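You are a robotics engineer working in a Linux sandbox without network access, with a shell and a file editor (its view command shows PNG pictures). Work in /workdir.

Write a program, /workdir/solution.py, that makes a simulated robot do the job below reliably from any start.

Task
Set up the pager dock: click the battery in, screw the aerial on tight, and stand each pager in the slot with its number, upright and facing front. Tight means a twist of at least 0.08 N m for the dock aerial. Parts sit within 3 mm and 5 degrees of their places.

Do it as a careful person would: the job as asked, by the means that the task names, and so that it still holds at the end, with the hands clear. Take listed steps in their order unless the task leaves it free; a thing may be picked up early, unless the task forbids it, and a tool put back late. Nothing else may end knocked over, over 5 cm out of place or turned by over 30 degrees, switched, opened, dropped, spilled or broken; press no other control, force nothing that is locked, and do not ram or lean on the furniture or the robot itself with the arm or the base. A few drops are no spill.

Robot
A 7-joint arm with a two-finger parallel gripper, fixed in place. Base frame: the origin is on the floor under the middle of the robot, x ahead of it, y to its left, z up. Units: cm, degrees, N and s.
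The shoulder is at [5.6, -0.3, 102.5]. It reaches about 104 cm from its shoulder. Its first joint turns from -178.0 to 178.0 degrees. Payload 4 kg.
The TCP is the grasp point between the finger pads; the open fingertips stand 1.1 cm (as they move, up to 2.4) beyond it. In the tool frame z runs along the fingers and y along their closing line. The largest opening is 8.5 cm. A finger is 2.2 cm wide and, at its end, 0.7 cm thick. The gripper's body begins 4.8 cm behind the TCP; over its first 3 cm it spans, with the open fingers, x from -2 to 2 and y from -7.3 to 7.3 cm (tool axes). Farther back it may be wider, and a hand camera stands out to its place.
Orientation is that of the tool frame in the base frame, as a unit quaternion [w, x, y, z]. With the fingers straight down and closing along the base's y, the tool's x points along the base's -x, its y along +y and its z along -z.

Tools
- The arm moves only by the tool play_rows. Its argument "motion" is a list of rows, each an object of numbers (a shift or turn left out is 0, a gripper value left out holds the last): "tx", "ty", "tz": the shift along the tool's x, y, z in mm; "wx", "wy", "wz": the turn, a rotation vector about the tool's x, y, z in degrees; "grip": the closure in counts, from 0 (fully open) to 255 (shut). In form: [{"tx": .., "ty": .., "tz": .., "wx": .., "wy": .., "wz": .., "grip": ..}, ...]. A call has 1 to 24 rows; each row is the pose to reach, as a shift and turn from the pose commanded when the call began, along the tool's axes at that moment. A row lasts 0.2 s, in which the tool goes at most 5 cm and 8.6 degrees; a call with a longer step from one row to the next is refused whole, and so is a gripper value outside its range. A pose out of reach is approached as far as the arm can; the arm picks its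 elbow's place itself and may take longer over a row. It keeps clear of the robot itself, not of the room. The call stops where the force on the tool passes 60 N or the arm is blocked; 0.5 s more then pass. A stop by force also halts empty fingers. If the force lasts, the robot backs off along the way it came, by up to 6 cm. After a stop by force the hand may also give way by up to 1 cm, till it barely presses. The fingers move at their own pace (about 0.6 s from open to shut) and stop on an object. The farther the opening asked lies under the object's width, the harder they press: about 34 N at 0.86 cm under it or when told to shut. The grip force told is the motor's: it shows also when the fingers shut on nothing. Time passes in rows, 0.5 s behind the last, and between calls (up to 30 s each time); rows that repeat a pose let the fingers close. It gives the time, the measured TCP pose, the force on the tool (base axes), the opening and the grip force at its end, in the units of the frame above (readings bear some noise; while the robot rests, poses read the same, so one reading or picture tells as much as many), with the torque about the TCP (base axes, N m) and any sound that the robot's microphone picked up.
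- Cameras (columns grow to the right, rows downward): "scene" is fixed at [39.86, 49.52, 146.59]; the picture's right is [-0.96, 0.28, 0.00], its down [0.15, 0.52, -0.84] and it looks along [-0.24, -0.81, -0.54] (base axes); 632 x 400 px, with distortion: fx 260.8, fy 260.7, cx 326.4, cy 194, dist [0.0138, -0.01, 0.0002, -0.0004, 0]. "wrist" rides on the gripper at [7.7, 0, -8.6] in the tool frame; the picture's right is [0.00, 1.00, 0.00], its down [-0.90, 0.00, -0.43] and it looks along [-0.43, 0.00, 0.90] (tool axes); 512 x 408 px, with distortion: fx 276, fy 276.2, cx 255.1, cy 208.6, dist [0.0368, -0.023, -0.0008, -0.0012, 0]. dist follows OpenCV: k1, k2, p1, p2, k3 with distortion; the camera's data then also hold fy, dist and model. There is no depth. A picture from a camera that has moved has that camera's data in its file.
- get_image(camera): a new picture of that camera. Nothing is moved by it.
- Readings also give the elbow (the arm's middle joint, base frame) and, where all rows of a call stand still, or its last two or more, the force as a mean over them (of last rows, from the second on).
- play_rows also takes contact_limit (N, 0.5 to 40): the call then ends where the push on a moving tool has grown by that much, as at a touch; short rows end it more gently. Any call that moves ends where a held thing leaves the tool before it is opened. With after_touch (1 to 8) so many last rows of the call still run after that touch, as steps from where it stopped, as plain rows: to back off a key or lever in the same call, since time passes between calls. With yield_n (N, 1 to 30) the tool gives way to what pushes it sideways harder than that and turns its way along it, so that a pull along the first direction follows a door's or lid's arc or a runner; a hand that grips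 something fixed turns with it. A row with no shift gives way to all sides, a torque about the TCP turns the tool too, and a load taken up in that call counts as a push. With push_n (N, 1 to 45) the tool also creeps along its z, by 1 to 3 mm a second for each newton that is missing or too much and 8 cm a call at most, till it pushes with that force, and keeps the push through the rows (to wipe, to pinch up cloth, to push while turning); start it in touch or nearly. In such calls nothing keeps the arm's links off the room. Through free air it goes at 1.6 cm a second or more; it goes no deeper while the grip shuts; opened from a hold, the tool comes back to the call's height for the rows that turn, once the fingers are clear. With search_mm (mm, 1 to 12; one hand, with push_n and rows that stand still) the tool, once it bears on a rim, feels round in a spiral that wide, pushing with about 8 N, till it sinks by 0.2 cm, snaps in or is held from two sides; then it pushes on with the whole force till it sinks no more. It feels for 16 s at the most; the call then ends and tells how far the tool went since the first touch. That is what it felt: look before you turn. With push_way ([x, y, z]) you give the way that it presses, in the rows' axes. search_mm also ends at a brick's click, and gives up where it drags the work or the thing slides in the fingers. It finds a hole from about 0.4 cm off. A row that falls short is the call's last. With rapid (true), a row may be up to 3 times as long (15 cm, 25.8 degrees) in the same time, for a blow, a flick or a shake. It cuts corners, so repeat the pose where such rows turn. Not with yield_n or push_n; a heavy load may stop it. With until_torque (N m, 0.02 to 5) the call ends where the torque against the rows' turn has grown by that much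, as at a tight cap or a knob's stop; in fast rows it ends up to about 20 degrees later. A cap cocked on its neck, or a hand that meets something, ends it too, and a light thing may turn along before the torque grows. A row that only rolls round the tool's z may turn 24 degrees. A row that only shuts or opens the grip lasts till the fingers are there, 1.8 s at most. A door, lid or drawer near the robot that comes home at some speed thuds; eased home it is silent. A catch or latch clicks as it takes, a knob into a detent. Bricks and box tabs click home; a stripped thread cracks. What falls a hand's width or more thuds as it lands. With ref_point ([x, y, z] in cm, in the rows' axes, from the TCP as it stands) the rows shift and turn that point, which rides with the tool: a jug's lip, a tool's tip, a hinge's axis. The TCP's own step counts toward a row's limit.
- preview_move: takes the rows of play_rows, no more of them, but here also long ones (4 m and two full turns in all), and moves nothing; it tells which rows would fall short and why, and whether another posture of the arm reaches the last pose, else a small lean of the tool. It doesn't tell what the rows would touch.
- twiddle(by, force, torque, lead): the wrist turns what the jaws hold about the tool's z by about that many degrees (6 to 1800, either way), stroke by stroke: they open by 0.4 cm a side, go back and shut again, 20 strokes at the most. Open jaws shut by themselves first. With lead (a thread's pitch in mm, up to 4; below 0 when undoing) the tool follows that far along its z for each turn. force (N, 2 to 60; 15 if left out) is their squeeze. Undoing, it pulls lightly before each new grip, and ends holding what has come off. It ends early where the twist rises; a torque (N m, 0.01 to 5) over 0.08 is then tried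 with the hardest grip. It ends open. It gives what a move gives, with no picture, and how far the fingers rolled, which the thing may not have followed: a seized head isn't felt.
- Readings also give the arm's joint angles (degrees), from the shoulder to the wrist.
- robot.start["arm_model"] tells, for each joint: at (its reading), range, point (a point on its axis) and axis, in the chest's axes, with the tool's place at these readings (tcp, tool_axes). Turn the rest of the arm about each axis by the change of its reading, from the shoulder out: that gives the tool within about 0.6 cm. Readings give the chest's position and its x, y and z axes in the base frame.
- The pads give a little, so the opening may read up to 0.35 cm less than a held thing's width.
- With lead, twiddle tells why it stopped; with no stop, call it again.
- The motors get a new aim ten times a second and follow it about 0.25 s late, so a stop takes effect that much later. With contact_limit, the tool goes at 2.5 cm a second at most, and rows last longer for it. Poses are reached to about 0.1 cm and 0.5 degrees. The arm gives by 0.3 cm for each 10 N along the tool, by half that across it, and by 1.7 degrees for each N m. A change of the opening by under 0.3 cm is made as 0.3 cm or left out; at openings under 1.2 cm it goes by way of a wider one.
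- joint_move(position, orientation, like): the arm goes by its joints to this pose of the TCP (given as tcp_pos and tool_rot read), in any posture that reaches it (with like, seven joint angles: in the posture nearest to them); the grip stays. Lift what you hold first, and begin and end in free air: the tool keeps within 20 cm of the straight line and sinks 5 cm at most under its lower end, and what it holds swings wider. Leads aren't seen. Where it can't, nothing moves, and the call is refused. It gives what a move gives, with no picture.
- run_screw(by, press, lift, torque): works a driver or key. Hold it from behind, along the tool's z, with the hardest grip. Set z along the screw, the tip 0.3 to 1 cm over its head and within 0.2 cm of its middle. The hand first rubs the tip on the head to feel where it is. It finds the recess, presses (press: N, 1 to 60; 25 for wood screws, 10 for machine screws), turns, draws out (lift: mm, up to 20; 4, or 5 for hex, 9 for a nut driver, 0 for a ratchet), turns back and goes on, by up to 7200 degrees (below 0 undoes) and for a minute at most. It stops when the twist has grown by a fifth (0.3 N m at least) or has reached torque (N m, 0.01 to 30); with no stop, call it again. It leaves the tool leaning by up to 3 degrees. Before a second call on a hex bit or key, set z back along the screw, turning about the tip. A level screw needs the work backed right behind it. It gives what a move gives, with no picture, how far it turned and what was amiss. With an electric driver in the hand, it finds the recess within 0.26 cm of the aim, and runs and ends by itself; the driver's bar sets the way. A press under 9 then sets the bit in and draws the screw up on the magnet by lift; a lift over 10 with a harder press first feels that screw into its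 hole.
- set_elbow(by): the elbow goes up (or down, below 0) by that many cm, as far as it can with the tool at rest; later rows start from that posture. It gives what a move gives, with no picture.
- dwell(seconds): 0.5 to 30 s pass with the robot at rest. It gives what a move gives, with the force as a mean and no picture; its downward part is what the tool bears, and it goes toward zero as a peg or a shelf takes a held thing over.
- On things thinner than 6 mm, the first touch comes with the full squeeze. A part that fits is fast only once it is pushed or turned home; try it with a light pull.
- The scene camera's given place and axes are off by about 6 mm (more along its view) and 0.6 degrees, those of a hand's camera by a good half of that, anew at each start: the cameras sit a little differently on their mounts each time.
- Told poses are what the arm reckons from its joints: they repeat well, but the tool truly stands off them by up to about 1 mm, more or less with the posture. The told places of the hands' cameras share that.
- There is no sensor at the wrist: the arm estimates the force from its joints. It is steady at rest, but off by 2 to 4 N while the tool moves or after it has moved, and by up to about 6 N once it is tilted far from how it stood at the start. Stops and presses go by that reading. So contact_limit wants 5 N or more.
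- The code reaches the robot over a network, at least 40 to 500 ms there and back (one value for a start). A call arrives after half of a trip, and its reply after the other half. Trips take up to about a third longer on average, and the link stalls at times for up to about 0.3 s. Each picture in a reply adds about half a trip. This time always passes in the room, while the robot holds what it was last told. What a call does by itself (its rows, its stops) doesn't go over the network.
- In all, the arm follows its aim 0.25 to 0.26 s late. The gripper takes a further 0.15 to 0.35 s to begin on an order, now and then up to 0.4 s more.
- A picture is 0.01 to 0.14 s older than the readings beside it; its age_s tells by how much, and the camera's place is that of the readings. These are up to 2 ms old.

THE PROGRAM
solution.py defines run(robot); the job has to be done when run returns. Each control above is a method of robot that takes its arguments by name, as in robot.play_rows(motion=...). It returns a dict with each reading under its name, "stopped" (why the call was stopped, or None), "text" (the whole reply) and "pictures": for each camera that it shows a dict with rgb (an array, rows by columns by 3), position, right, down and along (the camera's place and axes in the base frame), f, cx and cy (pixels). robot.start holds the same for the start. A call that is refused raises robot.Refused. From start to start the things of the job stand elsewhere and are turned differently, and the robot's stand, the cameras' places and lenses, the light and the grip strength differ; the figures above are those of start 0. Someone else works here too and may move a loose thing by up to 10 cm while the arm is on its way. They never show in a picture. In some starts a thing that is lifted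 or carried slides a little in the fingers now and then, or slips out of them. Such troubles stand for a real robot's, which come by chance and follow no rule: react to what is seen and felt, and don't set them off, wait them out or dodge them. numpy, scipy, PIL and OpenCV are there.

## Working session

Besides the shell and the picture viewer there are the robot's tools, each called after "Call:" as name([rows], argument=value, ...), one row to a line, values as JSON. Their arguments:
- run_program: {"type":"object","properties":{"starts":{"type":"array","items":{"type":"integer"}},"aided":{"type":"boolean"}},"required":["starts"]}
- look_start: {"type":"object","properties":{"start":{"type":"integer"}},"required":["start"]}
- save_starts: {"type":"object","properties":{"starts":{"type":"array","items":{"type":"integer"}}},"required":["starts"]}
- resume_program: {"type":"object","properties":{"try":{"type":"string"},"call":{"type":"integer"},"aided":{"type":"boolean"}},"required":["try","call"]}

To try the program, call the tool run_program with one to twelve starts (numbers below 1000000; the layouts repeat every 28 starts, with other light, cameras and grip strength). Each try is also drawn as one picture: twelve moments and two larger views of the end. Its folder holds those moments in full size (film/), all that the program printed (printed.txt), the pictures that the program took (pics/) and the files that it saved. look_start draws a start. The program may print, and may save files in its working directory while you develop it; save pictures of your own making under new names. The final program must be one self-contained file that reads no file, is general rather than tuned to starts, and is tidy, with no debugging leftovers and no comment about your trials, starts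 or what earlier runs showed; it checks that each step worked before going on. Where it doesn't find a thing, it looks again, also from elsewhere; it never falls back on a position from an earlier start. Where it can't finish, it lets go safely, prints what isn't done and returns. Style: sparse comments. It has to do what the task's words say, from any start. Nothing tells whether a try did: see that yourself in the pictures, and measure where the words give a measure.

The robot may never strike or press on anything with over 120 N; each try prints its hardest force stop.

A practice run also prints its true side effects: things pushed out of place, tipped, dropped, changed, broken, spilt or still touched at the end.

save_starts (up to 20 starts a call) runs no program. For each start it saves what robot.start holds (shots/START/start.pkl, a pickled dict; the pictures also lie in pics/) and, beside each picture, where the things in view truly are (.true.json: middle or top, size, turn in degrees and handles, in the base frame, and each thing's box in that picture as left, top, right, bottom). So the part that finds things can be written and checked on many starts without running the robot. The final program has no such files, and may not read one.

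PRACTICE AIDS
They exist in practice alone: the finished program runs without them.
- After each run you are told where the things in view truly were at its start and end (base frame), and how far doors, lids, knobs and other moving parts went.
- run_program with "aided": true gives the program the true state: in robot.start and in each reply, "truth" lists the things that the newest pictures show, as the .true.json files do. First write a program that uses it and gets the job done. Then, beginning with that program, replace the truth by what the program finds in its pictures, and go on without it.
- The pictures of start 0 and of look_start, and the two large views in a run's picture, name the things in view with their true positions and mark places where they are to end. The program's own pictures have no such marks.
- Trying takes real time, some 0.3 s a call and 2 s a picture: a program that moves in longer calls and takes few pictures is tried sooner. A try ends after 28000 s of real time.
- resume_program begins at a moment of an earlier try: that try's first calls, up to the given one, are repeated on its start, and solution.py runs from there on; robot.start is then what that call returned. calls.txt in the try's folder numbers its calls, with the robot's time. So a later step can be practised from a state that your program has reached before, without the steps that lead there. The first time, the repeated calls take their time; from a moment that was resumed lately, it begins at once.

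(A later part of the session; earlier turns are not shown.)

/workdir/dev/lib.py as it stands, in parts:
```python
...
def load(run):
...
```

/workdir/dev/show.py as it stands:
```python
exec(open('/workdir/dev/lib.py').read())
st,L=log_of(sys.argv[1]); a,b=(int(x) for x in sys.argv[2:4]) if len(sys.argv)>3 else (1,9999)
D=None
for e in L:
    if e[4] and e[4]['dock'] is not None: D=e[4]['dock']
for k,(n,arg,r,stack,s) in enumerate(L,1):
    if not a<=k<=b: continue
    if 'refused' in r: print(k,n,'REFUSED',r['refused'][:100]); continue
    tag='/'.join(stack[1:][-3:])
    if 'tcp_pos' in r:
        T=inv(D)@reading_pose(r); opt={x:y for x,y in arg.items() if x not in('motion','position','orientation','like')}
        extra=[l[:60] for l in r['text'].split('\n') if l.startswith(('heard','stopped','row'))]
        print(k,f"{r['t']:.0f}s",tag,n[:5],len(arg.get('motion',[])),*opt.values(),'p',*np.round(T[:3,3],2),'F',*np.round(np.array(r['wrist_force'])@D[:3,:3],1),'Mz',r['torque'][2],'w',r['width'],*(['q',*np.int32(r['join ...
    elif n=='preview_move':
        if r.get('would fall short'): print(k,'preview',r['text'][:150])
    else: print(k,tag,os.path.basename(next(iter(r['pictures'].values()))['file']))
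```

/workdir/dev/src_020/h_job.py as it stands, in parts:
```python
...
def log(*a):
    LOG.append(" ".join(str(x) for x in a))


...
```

```bash
cd /workdir && python - <<'E'
import pickle,glob
for d in sorted(glob.glob('/workdir/runs/020*')+glob.glob('/workdir/runs/019*')):
    st,L=pickle.load(open(d+'/log.pkl','rb'))
    b=[t for e in L for t in e[2].get('truth',[]) if t['name']=='dock battery'][-1]
    print(d[-8:],[k for k,e in enumerate(L,1) if 'heard: snap' in e[2].get('text','')],b['centre'],b.get('tilt'),b.get('foot_top_z'),[l.strip()[3:] for l in open(d+'/log.txt') if 'seat battery' in l][-1])
E
for s in 9 5 22; do echo start $s; awk '$1>=28 && $1<=100' runs/020_start$s/log.txt | awk '/move aerial/{exit} {print}' | cut -c1-100; done; python dev/show.py 020_start9 40 66 | cut -c1-170;  python dev/show.py 020_start5 42 52 | cut -c1-170
```

```text
9_start3 [48] [56.6, -39.6, 94.3] 3 [93.1, 95.5] seat battery [ 0.   -0.02  0.15 -0.15  0.35 -0.  ] 1.0
9_start4 [111] [26.9, -68.0, 94.2] 1 [93.1, 95.3]  seat battery [ 0.03 -0.05  0.05 -0.1   0.62 -0.  ] 1.0
9_start6 [46] [53.1, -43.1, 94.2] 0 [93.1, 95.3] seat battery [ 0.05 -0.04  0.12 -0.06  0.44 -0.  ] 1.0
_start13 [64] [59.1, -39.5, 94.2] 0 [93.1, 95.3] seat battery [ 0.   -0.04  0.07 -0.07 -0.32 -0.  ] 0.99
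_start16 [48] [56.6, -39.6, 94.2] 1 [93.1, 95.4] seat battery [-0.02 -0.04  0.07 -0.09  0.62  0.  ] 0.99
_start17 [48] [56.4, -46.6, 94.2] 2 [93.1, 95.4] seat battery [-0.02 -0.05  0.05 -0.02 -0.1   0.  ] 1.0
_start18 [51] [60.0, -43.1, 94.2] 0 [93.1, 95.3] seat battery [ 0.03 -0.04  0.08 -0.07  0.19 -0.  ] 1.0
_start19 [48] [21.9, -68.1, 94.3] 3 [93.1, 95.5] seat battery [ 0.05  0.01  0.12 -0.19  0.2  -0.  ] 1.0
_start20 [76] [56.6, -39.6, 94.2] 0 [93.1, 95.3] seat battery [-0.04 -0.03 -0.01 -0.18  0.24 -0.  ] 1.0
_start21 [48] [63.4, -46.6, 94.3] 4 [93.1, 95.6] seat battery [-0.01 -0.03  0.21  0.04 -0.05  0.  ] 1.0
_start22 [99] [26.9, -68.0, 94.2] 1 [93.1, 95.3]  seat battery [ 0.04 -0.02  0.07 -0.09  0.05  0.  ] 1.0
_start23 [48] [56.5, -46.7, 94.3] 4 [93.1, 95.5] seat battery [ 0.01 -0.06  0.15 -0.01  0.3  -0.  ] 1.0
_start24 [48] [53.0, -43.1, 94.2] 1 [93.1, 95.3] seat battery [ 0.02 -0.02  0.06 -0.17 -0.05  0.  ] 1.0
0_start5 [81] [22.0, -68.0, 94.2] 0 [93.1, 95.3] seat battery [ 0.03 -0.05  0.05 -0.07  0.67  0.  ] 0.99
0_start9 [] [21.8, -68.0, 94.4] 5 [93.2, 95.7] seat battery [ 0.04 -0.03  0.25 -0.03 -0.07 -0.  ] 0.99
start 9
33 move battery True [[0.0, 0.4, -0.9], [0.0, -0.3, 2.1]]
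37 sight [ 0.   -0.06 -1.42] 0.68
39 sight [-0.    0.06  1.11] 0.87
43 hold [ 0.02  0.   -0.13  0.75 -0.05 -0.01] 1.0 1.4
46 hold [-0.   -0.17 -0.23 -9.19 -0.07 -0.26] 0.99 5.4
48 touch (0, 0) 0.0
53 hold [-0.   -0.11  0.16 -0.1   0.04  0.03] 1.0 3.3
56 hold [ 0.   -0.    0.02 -0.01  0.04  0.  ] 0.99 0.1
57 touch (0, 0) 0.07
62 hold [-0.   -0.05  0.1  -0.36  0.02 -0.09] 0.99 1.7
65 touch (0, 0.13) 0.43
68 in -0.09
74 dock [-0.    0.17 -0.33] 0.72
74 seat battery [ 0.04 -0.03  0.25 -0.03 -0.07 -0.  ] 0.99
start 5
31 move battery True [[0.0, 0.4, -0.9], [0.0, -0.3, 2.1]]
34 sight [-0.02 -0.21  0.27] 0.78
36 sight [-0.02  0.08 -0.85] 0.82
40 hold [ 0.   -0.01 -0.18  0.91  0.03  0.06] 1.0 1.6
43 hold [ 0.   -0.16 -0.24 -9.15 -0.02  0.16] 0.96 5.6
45 touch (0, 0) 0.25
48 in -0.28
54 dock [-0.02  0.01  0.07] 0.75
54 seat battery [ 0.    0.06  0.71  0.27  0.32 -0.  ] 0.68
54 move battery True [[0.0, 0.4, -0.9], [0.0, -0.3, 2.1]]
58 sight [-0.01 -0.22  0.15] 0.51
58 TROUBLE the battery isn't where it was
64 dock [0.01 0.02 0.03] 0.73
64 seat battery [0.   0.05 0.72 0.1  0.27 0.  ] 0.67
64 move battery True [[0.0, 0.5, -0.8], [0.0, -0.5, 2.1]]
69 sight [-0.04  0.05 -0.31] 0.58
71 sight [0.02 0.05 0.11] 0.47
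75 hold [-0.02  0.29 -0.39 12.59 -0.01  0.1 ] 1.0 11.1
78 hold [-0.01 -0.03  0.01  0.31  0.08 -0.1 ] 1.0 0.4
80 touch (0, 0) 0.53
82 in -0.15
87 dock [ 0.01 -0.03 -0.02] 0.74
87 seat battery [ 0.03 -0.05  0.05 -0.07  0.67  0.  ] 0.99
start 22
32 move battery True [[0.0, 0.4, -0.9], [0.0, -0.3, 2.1]]
36 sight [-0.03 -0.12  0.74] 0.68
38 sight [ 0.  0. -0.] 0.0
38 TROUBLE the battery isn't where it was
46 move battery True [[0.0, 0.4, -0.9], [0.0, -0.3, 2.1]]
50 sight [-0.   -0.03 -0.04] 0.76
52 sight [ 0.01  0.01 -0.37] 0.79
56 hold [-0.01 -0.03 -0.13  0.93  0.    0.1 ] 1.0 0.9
59 hold [ 0.   -0.18 -0.22 -8.89 -0.09 -0.02] 1.0 5.8
61 touch (0, 0) 0.28
64 in -0.21
70 dock [-0.05  0.03  0.11] 0.78
70 seat battery [-0.03  0.06  0.7   0.11  0.32  0.  ] 0.66
70 move battery True [[0.0, 0.4, -0.9], [0.0, -0.3, 2.1]]
74 sight [-0.01 -0.2  -0.08] 0.56
76 sight [ 0.07 -0.02  0.17] 0.43
76 TROUBLE the battery isn't where it was
82 dock [-0.01  0.03  0.07] 0.77
82 seat battery [-0.01  0.08  0.69  0.18  0.39 -0.  ] 0.67
82 move battery True [[0.0, 0.5, -0.8], [0.0, -0.5, 2.1]]
87 sight [-0.04  0.13 -0.21] 0.7
89 sight [ 0.02 -0.01 -0.24] 0.49
93 hold [ 0.02  0.16 -0.33 13.52  0.15 -0.01] 1.0 11.0
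96 hold [-0.   -0.03  0.02  0.21  0.04 -0.  ] 1.0 0.2
98 touch (0, 0) 0.53
100 in -0.14
40 88s come_down/lower/glide play_ 9 8 p 15.7 11.22 3.21 F -0.9 -1.7 1.0 Mz -0.15 w 6.98
41 90s fetch/pick/grip play_ 1 p 15.69 11.22 3.24 F -0.9 -1.4 3.2 Mz -0.17 w 5.5
42 92s pick/rise/glide play_ 4 p 15.63 11.18 6.74 F -1.4 -2.0 0.2 Mz -0.19 w 5.5
43 pick/check_hold/look 056_wrist.png
45 96s by_rows/follow/glide play_ 13 p -3.15 7.06 9.07 F -1.6 -2.3 -2.1 Mz -0.1 w 5.5
46 carry/check_hold/look 059_wrist.png
47 98s line_up/settle/glide play_ 4 p -3.12 6.87 7.35 F -1.3 -2.1 0.9 Mz -0.09 w 5.5
48 102s insert/lower/glide play_ 15 7 p -3.13 6.8 5.61 F -1.6 -5.1 3.3 Mz -0.17 w 5.5
49 104s insert/click_home/press play_ 10 25 [-0.5207735826745802, 0.003910876824809305, 0.853685879367079] p -3.15 6.77 5.56 F 0.3 -14.1 24.2 Mz -0.07 w 5.5
50 107s insert/click_home/press play_ 10 45 [-0.5207735826745802, 0.003910876824809305, 0.853685879367079] p -3.16 6.83 5.35 F 2.7 -22.8 46.6 Mz -0.8 w 5.5
51 109s insert/click_home/press play_ 6 3 [-0.5207735826745802, 0.003910876824809305, 0.853685879367079] p -3.17 6.86 5.36 F -2.3 -3.5 3.9 Mz -0.04 w 5.5
52 110s insert/rise/glide play_ 2 p -3.11 7.03 7.12 F -1.6 -3.0 2.2 Mz -0.19 w 5.5
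53 insert/check_hold/look 069_wrist.png
54 111s line_up/settle/glide play_ 1 p -3.12 7.04 6.33 F -1.0 -2.4 0.1 Mz -0.13 w 5.5
55 112s line_up/settle/glide play_ 1 p -3.14 7.03 6.66 F -1.2 -2.3 -0.5 Mz -0.13 w 5.5
56 insert/check_hold/look 072_wrist.png
57 116s insert/lower/glide play_ 12 7 p -3.19 6.93 5.52 F -1.9 -5.4 2.9 Mz -0.21 w 5.5
58 118s insert/click_home/press play_ 10 25 [-0.5222482314267148, 0.0031423950347140377, 0.8527877286436021] p -3.18 6.92 5.35 F -1.2 -14.2 24.5 Mz -0.47 w 5.5
59 121s insert/click_home/press play_ 10 45 [-0.5222482314267148, 0.0031423950347140377, 0.8527877286436021] p -3.18 6.9 5.35 F -1.3 -20.8 40.9 Mz 0.15 w 5.5
60 123s insert/click_home/press play_ 6 3 [-0.5222482314267148, 0.0031423950347140377, 0.8527877286436021] p -3.18 6.96 5.35 F -2.2 -5.9 3.7 Mz -0.26 w 5.5
61 124s insert/rise/glide play_ 2 p -3.02 7.13 6.73 F -0.8 -3.5 -0.7 Mz -0.11 w 5.5
62 insert/check_hold/look 079_wrist.png
63 126s line_up/settle/glide play_ 1 p -3.14 7.12 6.48 F -0.9 -3.7 0.4 Mz -0.1 w 5.5
64 126s line_up/settle/glide play_ 1 p -3.14 7.14 6.72 F -1.3 -3.2 0.3 Mz -0.18 w 5.5
65 129s insert/lower/glide play_ 12 7 p -3.09 7.05 5.88 F -1.1 -4.1 -0.1 Mz -0.23 w 5.5 stopped in row 8: the force on the tool changed by as much a
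66 132s insert/click_home/press play_ 10 25 [-0.5222482314267148, 0.003142395034714038, 0.8527877286436021] p -3.1 7.02 5.36 F 0.6 -17.0 24.5 Mz -0.51 w 5.5
42 94s by_rows/follow/glide play_ 12 p -3.05 7.2 9.17 F 0.4 -2.9 1.4 Mz 0.07 w 5.48
43 carry/check_hold/look 055_wrist.png
44 96s line_up/settle/glide play_ 4 p -3.07 7.04 7.34 F 0.3 -2.2 1.2 Mz 0.06 w 5.48
45 99s insert/lower/glide play_ 15 7 p -3.03 7.03 5.85 F -0.6 -1.4 4.5 Mz -0.03 w 5.48
46 102s insert/click_home/press play_ 10 25 [-0.5190906552653456, -0.002234607484902461, 0.8547162676266215] p -3.1 7.05 5.73 F -0.4 -9.6 22.6 Mz -0.23 w 5.48
47 104s insert/click_home/press play_ 10 45 [-0.5476182616115811, 0.003923463451867504, 0.836719096222891] p -3.09 7.17 5.3 F 0.9 -3.1 3.5 Mz 0.06 w 5.48 stopped in row 6
48 106s insert/click_home/press play_ 6 3 [-0.5588032492726963, -0.0005264005908496849, 0.8293000973741015] p -3.1 7.15 5.29 F 0.5 -1.0 2.6 Mz 0.06 w 5.48
49 107s insert/let_go/grip play_ 1 p -3.1 7.18 5.19 F -0.2 -1.3 2.2 Mz -0.04 w 6.99
50 109s let_go/rise/glide play_ 7 p -3.09 7.2 12.23 F 0.9 -2.1 -0.6 Mz 0.03 w 6.99
51 111s by_joints/follow/glide play_ 3 p -3.12 7.22 16.24 F -0.1 -1.6 -1.2 Mz -0.17 w 6.99
52 113s <genexpr>/by_joints/swing_to joint 0 p -1.5 -7.38 16.27 F -0.1 -0.7 -0.3 Mz 0.06 w 6.99
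```

```bash
cd /workdir && wc -l src/*.py && cat src/h_job.py
```

```text
  140 src/a_geom.py
  102 src/b_arm.py
  170 src/c_view.py
  149 src/d_parts.py
  356 src/e_find.py
  109 src/f_robot.py
  296 src/g_world.py
  546 src/h_job.py
 1868 total
# ---------------------------------------------------------------- moving about and looking

CAMERA_DOWN = turn(x=180)  # looking down, the picture's top towards +y


class Scout:
    def __init__(self, robot):
        self.arm = Arm(robot)
        self.world = World(self.arm.T[2, 3] - 3)
        self.plan = Planner(self.world, self.arm.kin)
        self.goal, self.held, self.hold = None, None, None  # hold: the tool's pose in the held part's frame

    def room(self, poses):
        load = None if self.held is None else apply(inv(self.hold), self.held.points)
        room = self.world.room(poses, self.arm.width, self.held, load=load)
        if self.world.table is not None:
            points = hand_points(round(self.arm.width, 1))[0] if load is None else load
            room = np.minimum(room, apply(np.reshape(poses, (-1, 4, 4)), points)[..., 2].min(1) - self.world.table)
        return room

    def clear(self, A, B, least):
        return self.room([A] + route_poses([A, B], 1.0, 3.0)).min() >= least

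    def lifts(self, target, heights):
        """Pairs of poses above the tool and the target, with a free way up and down."""
        start = self.arm.T
        low, ends = min(start[2, 3], target[2, 3]), np.minimum(self.room([start, target]), 0)
        for h in heights if ends[1] > -0.3 else ():
            A, B = [raised(T, max(0, low + h - T[2, 3])) for T in (start, target)]
            if not (self.clear(start, A, ends[0] - 0.4) and self.clear(B, target, ends[1] - 0.1)):
                return
            yield A, B

    def follow(self, *route):
        if all(within(self.arm.aim, T, 0.03, 0.3) for T in route):
            return True
        if not self.arm.glide(*route) and self.arm.reply["stopped"]:
            raise Trouble("the arm was stopped on its way")
        return within(self.arm.T, route[-1], 0.6, 3)

    def travel(self, target, *onward):
        """Goes to the target over whatever is in the way, in a posture that serves the onward poses too."""
        ways = (self.by_joints, self.by_rows) if self.held is None else (self.by_rows, self.by_joints)
        return (any(way(least, target, *onward) for least in (1.7, 0.6) for way in ways)
                or (bool(onward) and self.travel(target, *onward[:len(onward) // 2])))

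    def reach(self, target, *onward):
        """Travels to the target, if need be by way of an open place."""
        if self.travel(target, *onward):
            return True
        spots = apply(self.world.dock, list(itertools.product((0, -8, 8), (-16, -8), (14, 20))))
        poses = [pose(self.arm.T[:3, :3], p) for p in spots]
        return any(self.by_rows(1.0, T) for T, room in zip(poses, self.room(poses)) if room > 2.5) and self.travel(target, *onward)

    def by_rows(self, least, target, *onward):
        for A, B in self.lifts(target, (0, 2, 4, 7, 10, 14, 19, 25, 32)):
            if self.clear(A, B, least):
                return self.arm.reaches([A, B, target, *onward]) and self.follow(A, B, target)
        return False

    def by_joints(self, least, target, *onward):
        for A, B in self.lifts(target, (0, 4, 8, 12, 17, 24, 32)):
            posture = self.posture(least, A, B, target, *onward) if self.room([A, B]).min() > 1.3 * least else None
            if posture is not None:
                self.follow(A)
                if self.swings(self.arm.q, posture, least) and self.arm.swing_to(B, posture):
                    return self.follow(target)
                if self.arm.reply["stopped"]:
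                    raise Trouble("the arm was stopped on its way")
        return False

    def posture(self, least, start, *poses):
        """Joint angles for the first of the poses that lead on well to the others, or None."""
        arm = self.arm
        q, cost = arm.kin.postures(np.array(poses))
        total = cost[-1]
        for k in reversed(range(len(poses) - 1)):
            total = cost[k] + (total + np.abs(q[k][:, None] - q[k + 1]).max(-1) / 60).min(1)
        total = total + np.abs(q[0] - arm.q).max(1) / 200
        now = arm.kin.near(start, arm.q)
        return next((q[0, i] for i in np.argsort(total)[:8] if total[i] < total.min() + 1.5 and self.swings(now, q[0, i], least)), None)

    def swings(self, q, goal, least):
        """Whether the joints can go straight from one posture to the other."""
        poses, links = self.arm.kin.links(np.linspace(q, goal, 8 + int(np.abs(goal - q).max() / 2.5)))
        way = poses[:, :3, 3]
        stray = cKDTree(np.linspace(way[0], way[-1], 30)).query(way)[0].max()
        sink = way[[0, -1], 2].min() - way[:, 2].min()
        return stray < 18 and sink < 4.5 and self.room(poses).min() > least and self.world.distance(links[:, 4:]).min() > 6

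    def look_at(self, spot, distance, side=0, tilt=10, rolls=(0, 180, 90, -90)):
        """A picture of the spot from about that distance and side of the dock, or None."""
        arm, facing = self.arm, heading(self.world.dock[:3, 0])
        options = np.array(list(itertools.product((0, 4, 9, 15), (0, 25, -25, 55, -55), (0, -12, 12, -25), rolls)))
        poses = np.array([shift(*spot) @ turn(z=facing + side + a) @ turn(x=tilt + b) @ shift(z=distance + d) @ turn(z=roll)
                          @ turn(x=-10) @ CAMERA_DOWN @ inv(arm.lens) for d, a, b, roll in options])
        cost = np.abs(options) @ [1 / 4, 1 / 30, 1 / 15, 0] + [apart(arm.T, T)[1] / 90 for T in poses] + self.plan.strain(poses)
        order = np.argsort(cost)[:min(80, np.isfinite(cost).sum())]
        for T in poses[order][self.room(poses[order]) > 2][:4] if len(order) else ():
            if self.travel(T):
                return arm.look()
        return None

    def find_dock(self):
        arm, world = self.arm, self.world
        seen = [T[:3, 3] for T, _ in find_pagers(View(arm.robot.start["pictures"]["wrist"]))]
        bearing = heading((np.mean(seen, 0) if seen else arm.T[:3, 3]) - arm.kin.shoulder)
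        height = max(arm.T[2, 3] + 4, np.median(seen, 0)[2] + 35) if seen else arm.T[2, 3] + 13
        for side, lean in itertools.product((0, -25, 25, -55, 55, -90, 90), (35, 20)):
            T = shift(*arm.kin.shoulder[:2], height) @ turn(z=bearing + side - 90) @ shift(y=42) @ turn(x=lean) @ HAND_DOWN
            if not self.travel(T):
                continue
            view = arm.look()
            seen += [T[:3, 3] for T, _ in find_pagers(view)]
            dock = find_dock(view, np.median(seen, 0)[2] - 0.75) if seen else None
            if dock is not None:
                world.dock, world.table = dock, dock[2, 3]
                return view
        raise Trouble("the dock isn't to be seen")

    def sweep(self):
        """Pairs of pictures, a step apart, of the table all round the dock, from high above."""
        pairs = []
        stations = ((-20, 0), (-3, 0), (5, 25), (12, 0))
        for x, tilt in stations[::1 if apply(inv(self.world.dock), self.arm.T[:3, 3])[0] < -4 else -1]:
            T = self.world.dock @ shift(x, -7, 43) @ turn(x=tilt) @ CAMERA_DOWN @ inv(self.arm.lens)
            if self.travel(T):
                first = self.arm.look()
                if self.arm.glide(self.arm.T @ shift(y=4.5)):
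                    pairs.append((first, self.arm.look()))
        if not pairs:
            raise Trouble("the hand can't get above the dock")
        return pairs

    def recalibrate(self, views):
        arm, world = self.arm, self.world
        lying = [p.T for p in world.pagers.values() if p.T is not None and p.T[2, 2] > 0.9999]
        mount, dock, share = calibrate(views, world.dock, lying, arm.mount)
        if share < 0.4:
            raise Trouble("the pictures of the dock don't agree")
        for part in world.parts:
            part.T = None if part.T is None else raised(part.T, dock[2, 3] - world.table)
        arm.mount, world.dock, world.table = mount, dock, dock[2, 3]
        for view in views:
            view.cam, view.pagers = view.told @ mount, None

    def survey(self):
        world = self.world
        views = [self.find_dock()]
        pairs = self.sweep()
        views += [view for pair in pairs for view in pair]
        self.recalibrate(views)
        self.identify(views)
        self.map_room(pairs)
        middle = apply(world.dock, (0, -3, 3))
        close = [self.look_at(middle, 25, side, tilt, [roll]) for side, tilt, roll in ((40, 15, 0), (-40, 15, 0), (0, 20, 180))]
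        views += [view for view in close if view]
        self.recalibrate(views)
        self.identify(views)
        self.search(world.parts, apply(world.dock, (0, -17, 0)))
        self.map_room(pairs)

    def map_room(self, pairs):
        world = self.world
        world.map_room(sum(pairs, ()), np.concatenate([standing_points(a, b, world.table, world.boxes()) for a, b in pairs]))

    def identify(self, views):
        """Gives their poses to the loose pagers whose labels show, and to the parts that are missing."""
        world, groups = self.world, []
        for view in views:
            view.pagers = find_pagers(view, world.table) if view.pagers is None else view.pagers
            for T, digits in view.pagers:
                group = next((g for g in groups if apart(g[0][0], T)[0] < 2), None)
                if group is None:
                    groups.append(group := [])
                group.append((T, digits, view))
        groups = [g for g in groups if len(g) > 1 or g[0][0][2, 2] > 0.9999]
        scores = np.reshape([np.mean([f[1] for f in g], 0) for g in groups], (-1, 8))
        for i, n in zip(*linear_sum_assignment(-scores)):
            part, T = world.pagers[n + 1], max((f[0] for f in groups[i]), key=lambda T: T[2, 2])
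            if not part.seated and scores[i, n] > max(0.8, scores[i].max() - 0.05):
                part.T = refine([f[2] for f in groups[i]], PAGER_FACE, T, FLAT if T[2, 2] > 0.9999 else FREE)[0]
        for part, finder in ((world.battery, find_battery), (world.aerial, find_aerial)):
            if part.T is None:
                part.T = finder(views, world)

    def search(self, parts, near):
        """Looks round a spot, and then all round the dock, until the parts are found."""
        world, views = self.world, []
        near = np.r_[near[:2], world.table]
        stations = [(near, 0, 12), (near, 60, 28), (near, -60, 28), (near, 160, 25)]
        for tilt, side in ((15, 0), (30, 40)):
            spots = apply(world.dock, [(x, y, 0) for x in (-26, -9, 9, 20) for y in (-16, 2)])
            stations += [(p, side * np.sign(x), tilt) for p, x in zip(spots, apply(inv(world.dock), spots)[:, 0])]
        for spot, side, tilt in stations:
            if all(p.T is not None for p in parts):
                return
            view = self.look_at(spot, 29, side, tilt)
            if view is None:
                continue
            views.append(view)
            if len(views) > 1:
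                self.identify(views[-3:])
            missing = [p for p in parts if p.T is None]
            seeing = [w for w in views if w.sees(spot[None])[0]][-5:]
            for part in missing if len(seeing) > 2 else ():
                if part.number is None or sum(p.number is not None for p in missing) == 1:
                    part.T = find_stray(seeing, part, world, spot)

    def refit_dock(self, view):
        world = self.world
        T, share = refine([view], DOCK, world.dock, FLAT, (8, 5, 3, 2, 2), world.things())
        if share < 0.5:
            found = find_dock(view, world.table, 0.3)
            if found is not None:
                T, share = max((T, share + 0.1), refine([view], DOCK, found, others=world.things()), key=lambda f: f[1])
        log("dock", np.round(offset(world.dock, T)[[0, 1, 5]], 2), round(share, 2))
        if share < 0.45:
            return False
        T = between(world.dock, T, np.clip(np.dot(apart(world.dock, T), (1, 0.2)) / 0.4, 0.4, 1))
        for part in world.parts:
            if part.seated:
                part.T = T @ inv(world.dock) @ part.T
        world.dock = T
        return True

    def inspect(self, part):
        """Refits the dock, and gives how far the part stands above its seat; None if it isn't there."""
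        world = self.world
        for side, tilt in ((0, 27), (45, 30), (-45, 30), (0, 10)):
            view = self.look_at(apply(world.dock, part.seats[0][:3, 3] * [0.5, 0.5, 0] + 4 * UP), 25, side, tilt)
            if view is None or not self.refit_dock(view):
                continue
            S = world.dock @ part.seats[0]
            T, share = max((refine([view], part.shape, raised(S, h), (0.1, 0.1, 0.5, 2, 2, 0), (6, 4, 2, 2), world.dark(part))
                            for h in np.arange(-0.2, part.lead + 0.3, 0.6)), key=lambda f: f[1])
            log("seat", part.name, np.round(offset(pose(world.dock[:3, :3], S[:3, 3]), pose(T[:3, :3] @ part.seats[0][:3, :3].T, T[:3, 3])), 2), round(share, 2))
            height, named = T[2, 3] - S[2, 3], part.number in (None, read_digit(view, T).argmax() + 1)
            if share > 0.65 and named and height > -0.7 and within(raised(S, height), T, 0.35, 5):
                return height
        return None

    def locate(self, part, near):
        """Finds out whether the part is in its seat, and where it is if not."""
        was, part.T, part.seated = part.T, None, False
        by_seat = np.linalg.norm((near - apply(self.world.dock, part.seats[0][:3, 3]))[:2]) < 5
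        height = self.inspect(part) if by_seat else None
        S = self.world.dock @ part.seats[0]
        if height is None:
            self.search([part], near)
        else:
            part.T = raised(S, height)
        if part.T is not None:
            part.seated = part.T[2, 3] < S[2, 3] + 0.28 and within(S, part.T, 0.35 if height is None else 1, 5)
            part.sure = was is not None and within(was, part.T, 0.5, 5)


# ---------------------------------------------------------------- the job

HOPS = [(0, 0), (0, 0), (0, 0.13), (0, -0.13), (0.12, 0), (-0.12, 0), (0, 0.26), (0, -0.26),
        (0.18, 0.18), (-0.18, -0.18), (0.18, -0.18), (-0.18, 0.18), (0, 0)]


def log(*a):
    LOG.append(" ".join(str(x) for x in a))


LOG = []


class Job(Scout):
    def sight(self, part):
        """Refits the part below the open fingers."""
        view, spins = self.arm.look(), part is self.world.aerial and part.T[2, 2] > 0.9
        T, share = refine([view], part.shape, part.T, (1, 1, 0, 0, 0, 0 if spins else 5), (8, 5, 3, 2), self.world.dark(part))
        log("sight", np.round(offset(part.T, T)[[0, 1, 5]], 2), round(share, 2))
        if share > (0.55 if part.T[2, 2] > 0.9 else 0.4):
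            part.T = T
        elif not part.sure:
            raise Trouble(f"the {part.name} isn't where it was")

    def reach_for(self, part, T, width, *onward):
        """Brings the open fingers above the tool pose T."""
        opening = self.plan.opening(part, T, width)
        if self.arm.width > opening + 0.3:
            self.arm.grip(opening)
        if not self.reach(raised(T, HOVER), T, *onward):
            raise Trouble(f"no way to the {part.name}")
        if self.arm.width < opening - 0.2:
            self.arm.grip(opening)

    def come_down(self, T):
        arm = self.arm
        if not arm.lower(T, 8, 0.25):
            if arm.T[2, 3] > T[2, 3] + 0.3:
                raise Trouble("the fingers met something")
            arm.rise(0.2)

    def pick(self, part, grasp, S):
        arm = self.arm
        T, place = part.T @ grasp.G, S @ grasp.G
        self.goal = T
        self.reach_for(part, T, grasp.width, raised(T, 4), raised(place, 6), place)
        for h in (2.2, 0):
            self.sight(part)
            if self.world.room([part.T @ grasp.G], arm.width, part)[0] < -0.15:
                raise Trouble(f"the {part.name} lies too close to something")
            self.come_down(raised(part.T @ grasp.G, h))
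        arm.grip(0)
        self.held, self.hold, self.width, self.source = part, inv(part.T) @ arm.T, grasp.width, arm.T
        part.sure = False
        self.check_grip()
        arm.rise(3.5)
        self.check_hold()

    def check_grip(self):
        if abs(self.arm.width - self.width) > 0.5:
            raise Trouble(f"the {self.held.name} isn't in the fingers")

    def check_hold(self):
        """Sees how the part lies in the fingers; tells whether it has slid. The aerial, dark on dark, goes by feel."""
        self.check_grip()
        if self.held is self.world.aerial:
            return False
        view, part = self.arm.look(), self.held
        was, dark = view.tool @ inv(self.hold), self.world.dark(part)
        shape, turning = shape_for(part.shape, view, was), np.ones(6)
        if part.number and abs(unit(apply(inv(was), view.eye))[2]) < GRAZING:
            shape, turning[4] = Shape(shape.marks, solids=shape.solids), 0.1
        if len(shape.visible(view, was, dark)[0]) < 14:
            log("hold blind")
            return False
        falling = view.tool @ turn(y=np.degrees(np.arctan2(-view.tool[2, 0], -view.tool[2, 2])))
        tight, loose = (0.07, 0.05, 0.2, 0.5, 1, 0.5), (0.15, 0.05, 0.3, 0.5, 4, 0.5)
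        steps = [np.eye(6)[k] * s * (0.5, 0, 0.5, 0, 8)[k] for k, s in ((0, 0), *itertools.product((0, 2, 4), (-1, 1)))]
        grid = [(x, 0, z, 0, a, 0) for x, z, a in itertools.product(*[np.linspace(-r, r, 5) for r in (1.4, 1.4, 30)])]
        T, best = was, 0.45
        for starts, slack, enough, lead in ((steps[:1], tight, 0.96, 0), (steps, loose, 0.6, 0.06), (grid, loose, 0, 0.25)):
            fits = [refine([view], shape, view.tool @ nudge(v) @ inv(self.hold), slack * turning, (7, 4, 2, 2), dark, falling, 1.0)
                    for v in starts * turning]
            found = max(fits, key=lambda f: f[1] - 0.03 * np.dot(apart(was, f[0]), (1, 0.1)))
            T, best = found if found[1] > best + lead else (T, best)
            if best > enough:
                break
        moved = np.linalg.norm(view.project(apply(T, part.points)) - view.project(apply(was, part.points)), axis=1)
        slid = np.percentile(moved, 75) > 2.2 or not within(was, T, 0.25, 1.5)
        log("hold", np.round(offset(was, T), 2), round(best, 2), round(np.percentile(moved, 75), 1))
        if slid:
            self.hold = inv(T) @ view.tool
        return slid

    def height(self, S):
        self.check_grip()
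        return (self.arm.T @ inv(self.hold) - S)[2, 3]

    def let_go(self, T):
        part, self.held = self.held, None
        self.arm.grip(self.plan.opening(part, self.arm.T, self.width))
        part.T = T
        self.arm.rise(HOVER)

    def carry(self, S, height):
        """Brings the held part that far above the pose S."""
        self.goal = S @ self.hold
        if not self.reach(raised(S @ self.hold, height + 2), S @ self.hold):
            raise Trouble(f"no way to the place for the {self.held.name}")
        self.check_hold()
        self.line_up(S, height)

    def line_up(self, S, height):
        if self.world.room([S @ self.hold], self.width + SPARES[-1], self.held)[0] < -0.25:
            raise Trouble(f"the {self.held.name} has slid too far in the fingers")
        self.arm.settle(raised(S @ self.hold, height))

    def put_down(self, S):
        self.carry(S, 1.5)
        self.arm.lower(raised(S @ self.hold, -0.2))
        if self.height(S) > 0.4:
            self.check_hold()
            if self.height(S) > 1.0:
                raise Trouble(f"something is in the way of the {self.held.name}")
        self.let_go(S)

    def drag(self, part):
        arm, (start, end) = self.arm, self.plan.drag(part)
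        part.drags += 1
        arm.grip(0)
        if not self.reach(raised(start, HOVER), start, end):
            raise Trouble(f"no way to the {part.name}")
        arm.lower(raised(start, -1.0), 6)
        arm.glide(end @ inv(start) @ arm.aim, step=0.3, push_n=8, push_way=(-arm.aim[2, :3]).tolist())
        self.withdraw()
        self.locate(part, end[:3, 3])

    def fetch(self, part):
        """Takes the part so that it can go into its seat, and gives that seat."""
        for regrasps in range(7):
            if part.T is None:
                break
            move = self.plan.next_move(part, regrasps)
            if move is None:
                self.drag(part)
                continue
            log("move", part.name, move.final, np.round(move.grasp.G[:3, 2:].T, 1).tolist())
            self.pick(part, move.grasp, self.world.dock @ move.to if move.final else move.to)
            if move.final:
                return move.to
            self.put_down(move.to)
        raise Trouble(f"couldn't get hold of the {part.name} the right way")

    def insert(self, part, push, stride=1.0):
        """Feels for the seat in small hops until the push tells that the part is in; then lets it go."""
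        seat = self.fetch(part)
        S, above, touches = self.world.dock @ seat, part.lead + 1.0, []
        self.carry(S, above)
        for hop in HOPS:
            aim = self.world.dock @ shift(*np.multiply(hop, stride)) @ seat
            for _ in range(3):
                slid = bool(touches) and self.check_hold()
                self.line_up(aim, above)
                if not slid:
                    break
            self.arm.lower(raised(aim @ self.hold, -0.2), step=0.13)
            touches.append(self.height(S))
            log("touch", hop, round(self.height(S), 2))
            if push(S, touches):
                log("in", round(self.height(S), 2))
                part.seated = True
                return self.let_go(S)
            above = max(part.lead, *touches) + 0.55
            self.arm.rise(above - self.height(S))
        raise Trouble(f"the {part.name} doesn't go into its place")

    def click_home(self, S, touches):
        for force in (25, 45):
            self.arm.press(force, 2)
            if snapped := self.arm.heard("snap"):
                break
        self.arm.press(3, 1.2)
        return snapped or self.height(S) < touches[-1] - 0.45

    def rest_on_stud(self, S, touches):
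        return touches[-1] < max(0.22, max(touches) - 0.25)

    def slide_home(self, S, touches):
        for _ in range(3):
            if 0.2 < self.height(S) < self.held.lead - 0.3:
                self.arm.lower(raised(self.arm.aim, -self.height(S) - 0.15), 9, 0.13)
        return self.height(S) < self.held.lead - 0.8

    def tighten(self, part):
        """Turns the aerial stroke by stroke, until it is home and the fingers slip on it."""
        arm, poses, twists = self.arm, self.plan.stroke(part), []
        self.goal = poses[0]
        self.reach_for(part, poses[0], 2.2, *poses)
        self.come_down(poses[0])
        depth = THREAD[0] - THREAD[1]
        for turns in np.arange(0, depth / PITCH + 3, (len(poses) - 1) / 24):
            stroke = [raised(T, -min(PITCH * turns, depth)) for T in poses]
            arm.steer(*stroke[:None if turns else 1][::-1])
            arm.steer(width=0)
            if abs(arm.width - 2.2) > 0.3:
                raise Trouble("the aerial isn't in the fingers")
            for i in range(1, len(stroke), 2):
                arm.steer(*stroke[i:i + 2])
                twists.append(arm.reply["torque"][2])
                if "heard" in arm.reply["text"]:
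                    log("heard", turns, arm.reply["text"])
            arm.steer(width=3.2)
            if turns > depth / PITCH + 0.2 and np.mean(twists[-6:]) > np.median(twists) + TIGHT * 1.5:
                break
        else:
            if np.mean(twists[-18:]) < np.median(twists) + TIGHT:
                raise Trouble("the aerial isn't tight yet")
        log("twists", np.round(np.mean(np.reshape(twists, (-1, len(stroke) // 2)), 1), 2))
        arm.rise(HOVER + 1)
        self.locate(part, part.T[:3, 3])
        if not part.seated or part.T[2, 3] > self.world.table + THREAD[1] + depth / 2:
            raise Trouble("the aerial hasn't gone down its thread")

    def fit_part(self, part):
        world = self.world
        if not part.seated:
            ways = {world.battery: (self.click_home,), world.aerial: (self.rest_on_stud, 1.6)}
            self.insert(part, *ways.get(part, (self.slide_home,)))
            self.locate(part, part.T[:3, 3])
        if part.seated and part is world.aerial:
            self.tighten(part)
        part.done = part.seated

    def withdraw(self):
        """Puts back what is held, and lifts the hand clear; tells whether something was lost on the way."""
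        arm, lost = self.arm, False
        if self.held is not None:
            arm.grip(0)
            lost = arm.width < 0.4
            if not lost:
                with contextlib.suppress(Trouble):
                    within(arm.T, self.source, 1, 5) or self.reach(raised(self.source, 3), self.source)
                arm.lower(raised(arm.aim, min(0, self.source[2, 3] - arm.T[2, 3]) - 0.2))
                self.width = arm.width
                self.let_go(arm.T @ inv(self.hold))
        elif arm.width > 0.4 and arm.reply["gripper_force"] > 5:
            arm.grip(arm.width + 1)
        self.held = None
        if self.world.table is not None and arm.T[2, 3] < self.world.table + 16:
            arm.rise(self.world.table + 17 - arm.T[2, 3])
        arm.grip(FULL_OPEN)
        return lost

    def place(self, part):
        near = apply(self.world.dock, part.seats[0][:3, 3]) if part.T is None else None
        for _ in range(7):
            try:
                if near is not None:
                    self.locate(part, near)
                if part.T is None or part.done:
                    return
                near = None
                self.fit_part(part)
            except Trouble as trouble:
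                print(f"Trouble: {trouble}.")
                log("TROUBLE", trouble)
                here, lost = self.arm.T, self.withdraw()
                near = (here if lost or part.T is None else part.T)[:3, 3]
                part.failed += [] if lost or self.goal is None else [self.goal]
                if isinstance(trouble, Cramped):
                    return

    def work(self):
        world = self.world
        self.survey()
        for part in 2 * ([world.battery, world.aerial] + [world.pagers[n] for n in (4, 8, 3, 7, 2, 6, 1, 5)]):
            self.place(part)
        self.travel(raised(self.arm.T, 8))


def run(robot):
    job = Job(robot)
    try:
        job.work()
    except (Trouble, robot.Refused) as trouble:
        print(f"Stopped: {trouble}.")
    job.withdraw()
    missing = [p.name for p in job.world.parts if not p.done]
    print(f"Not done: {', '.join(missing)}." if missing else "The dock is set up.")
```

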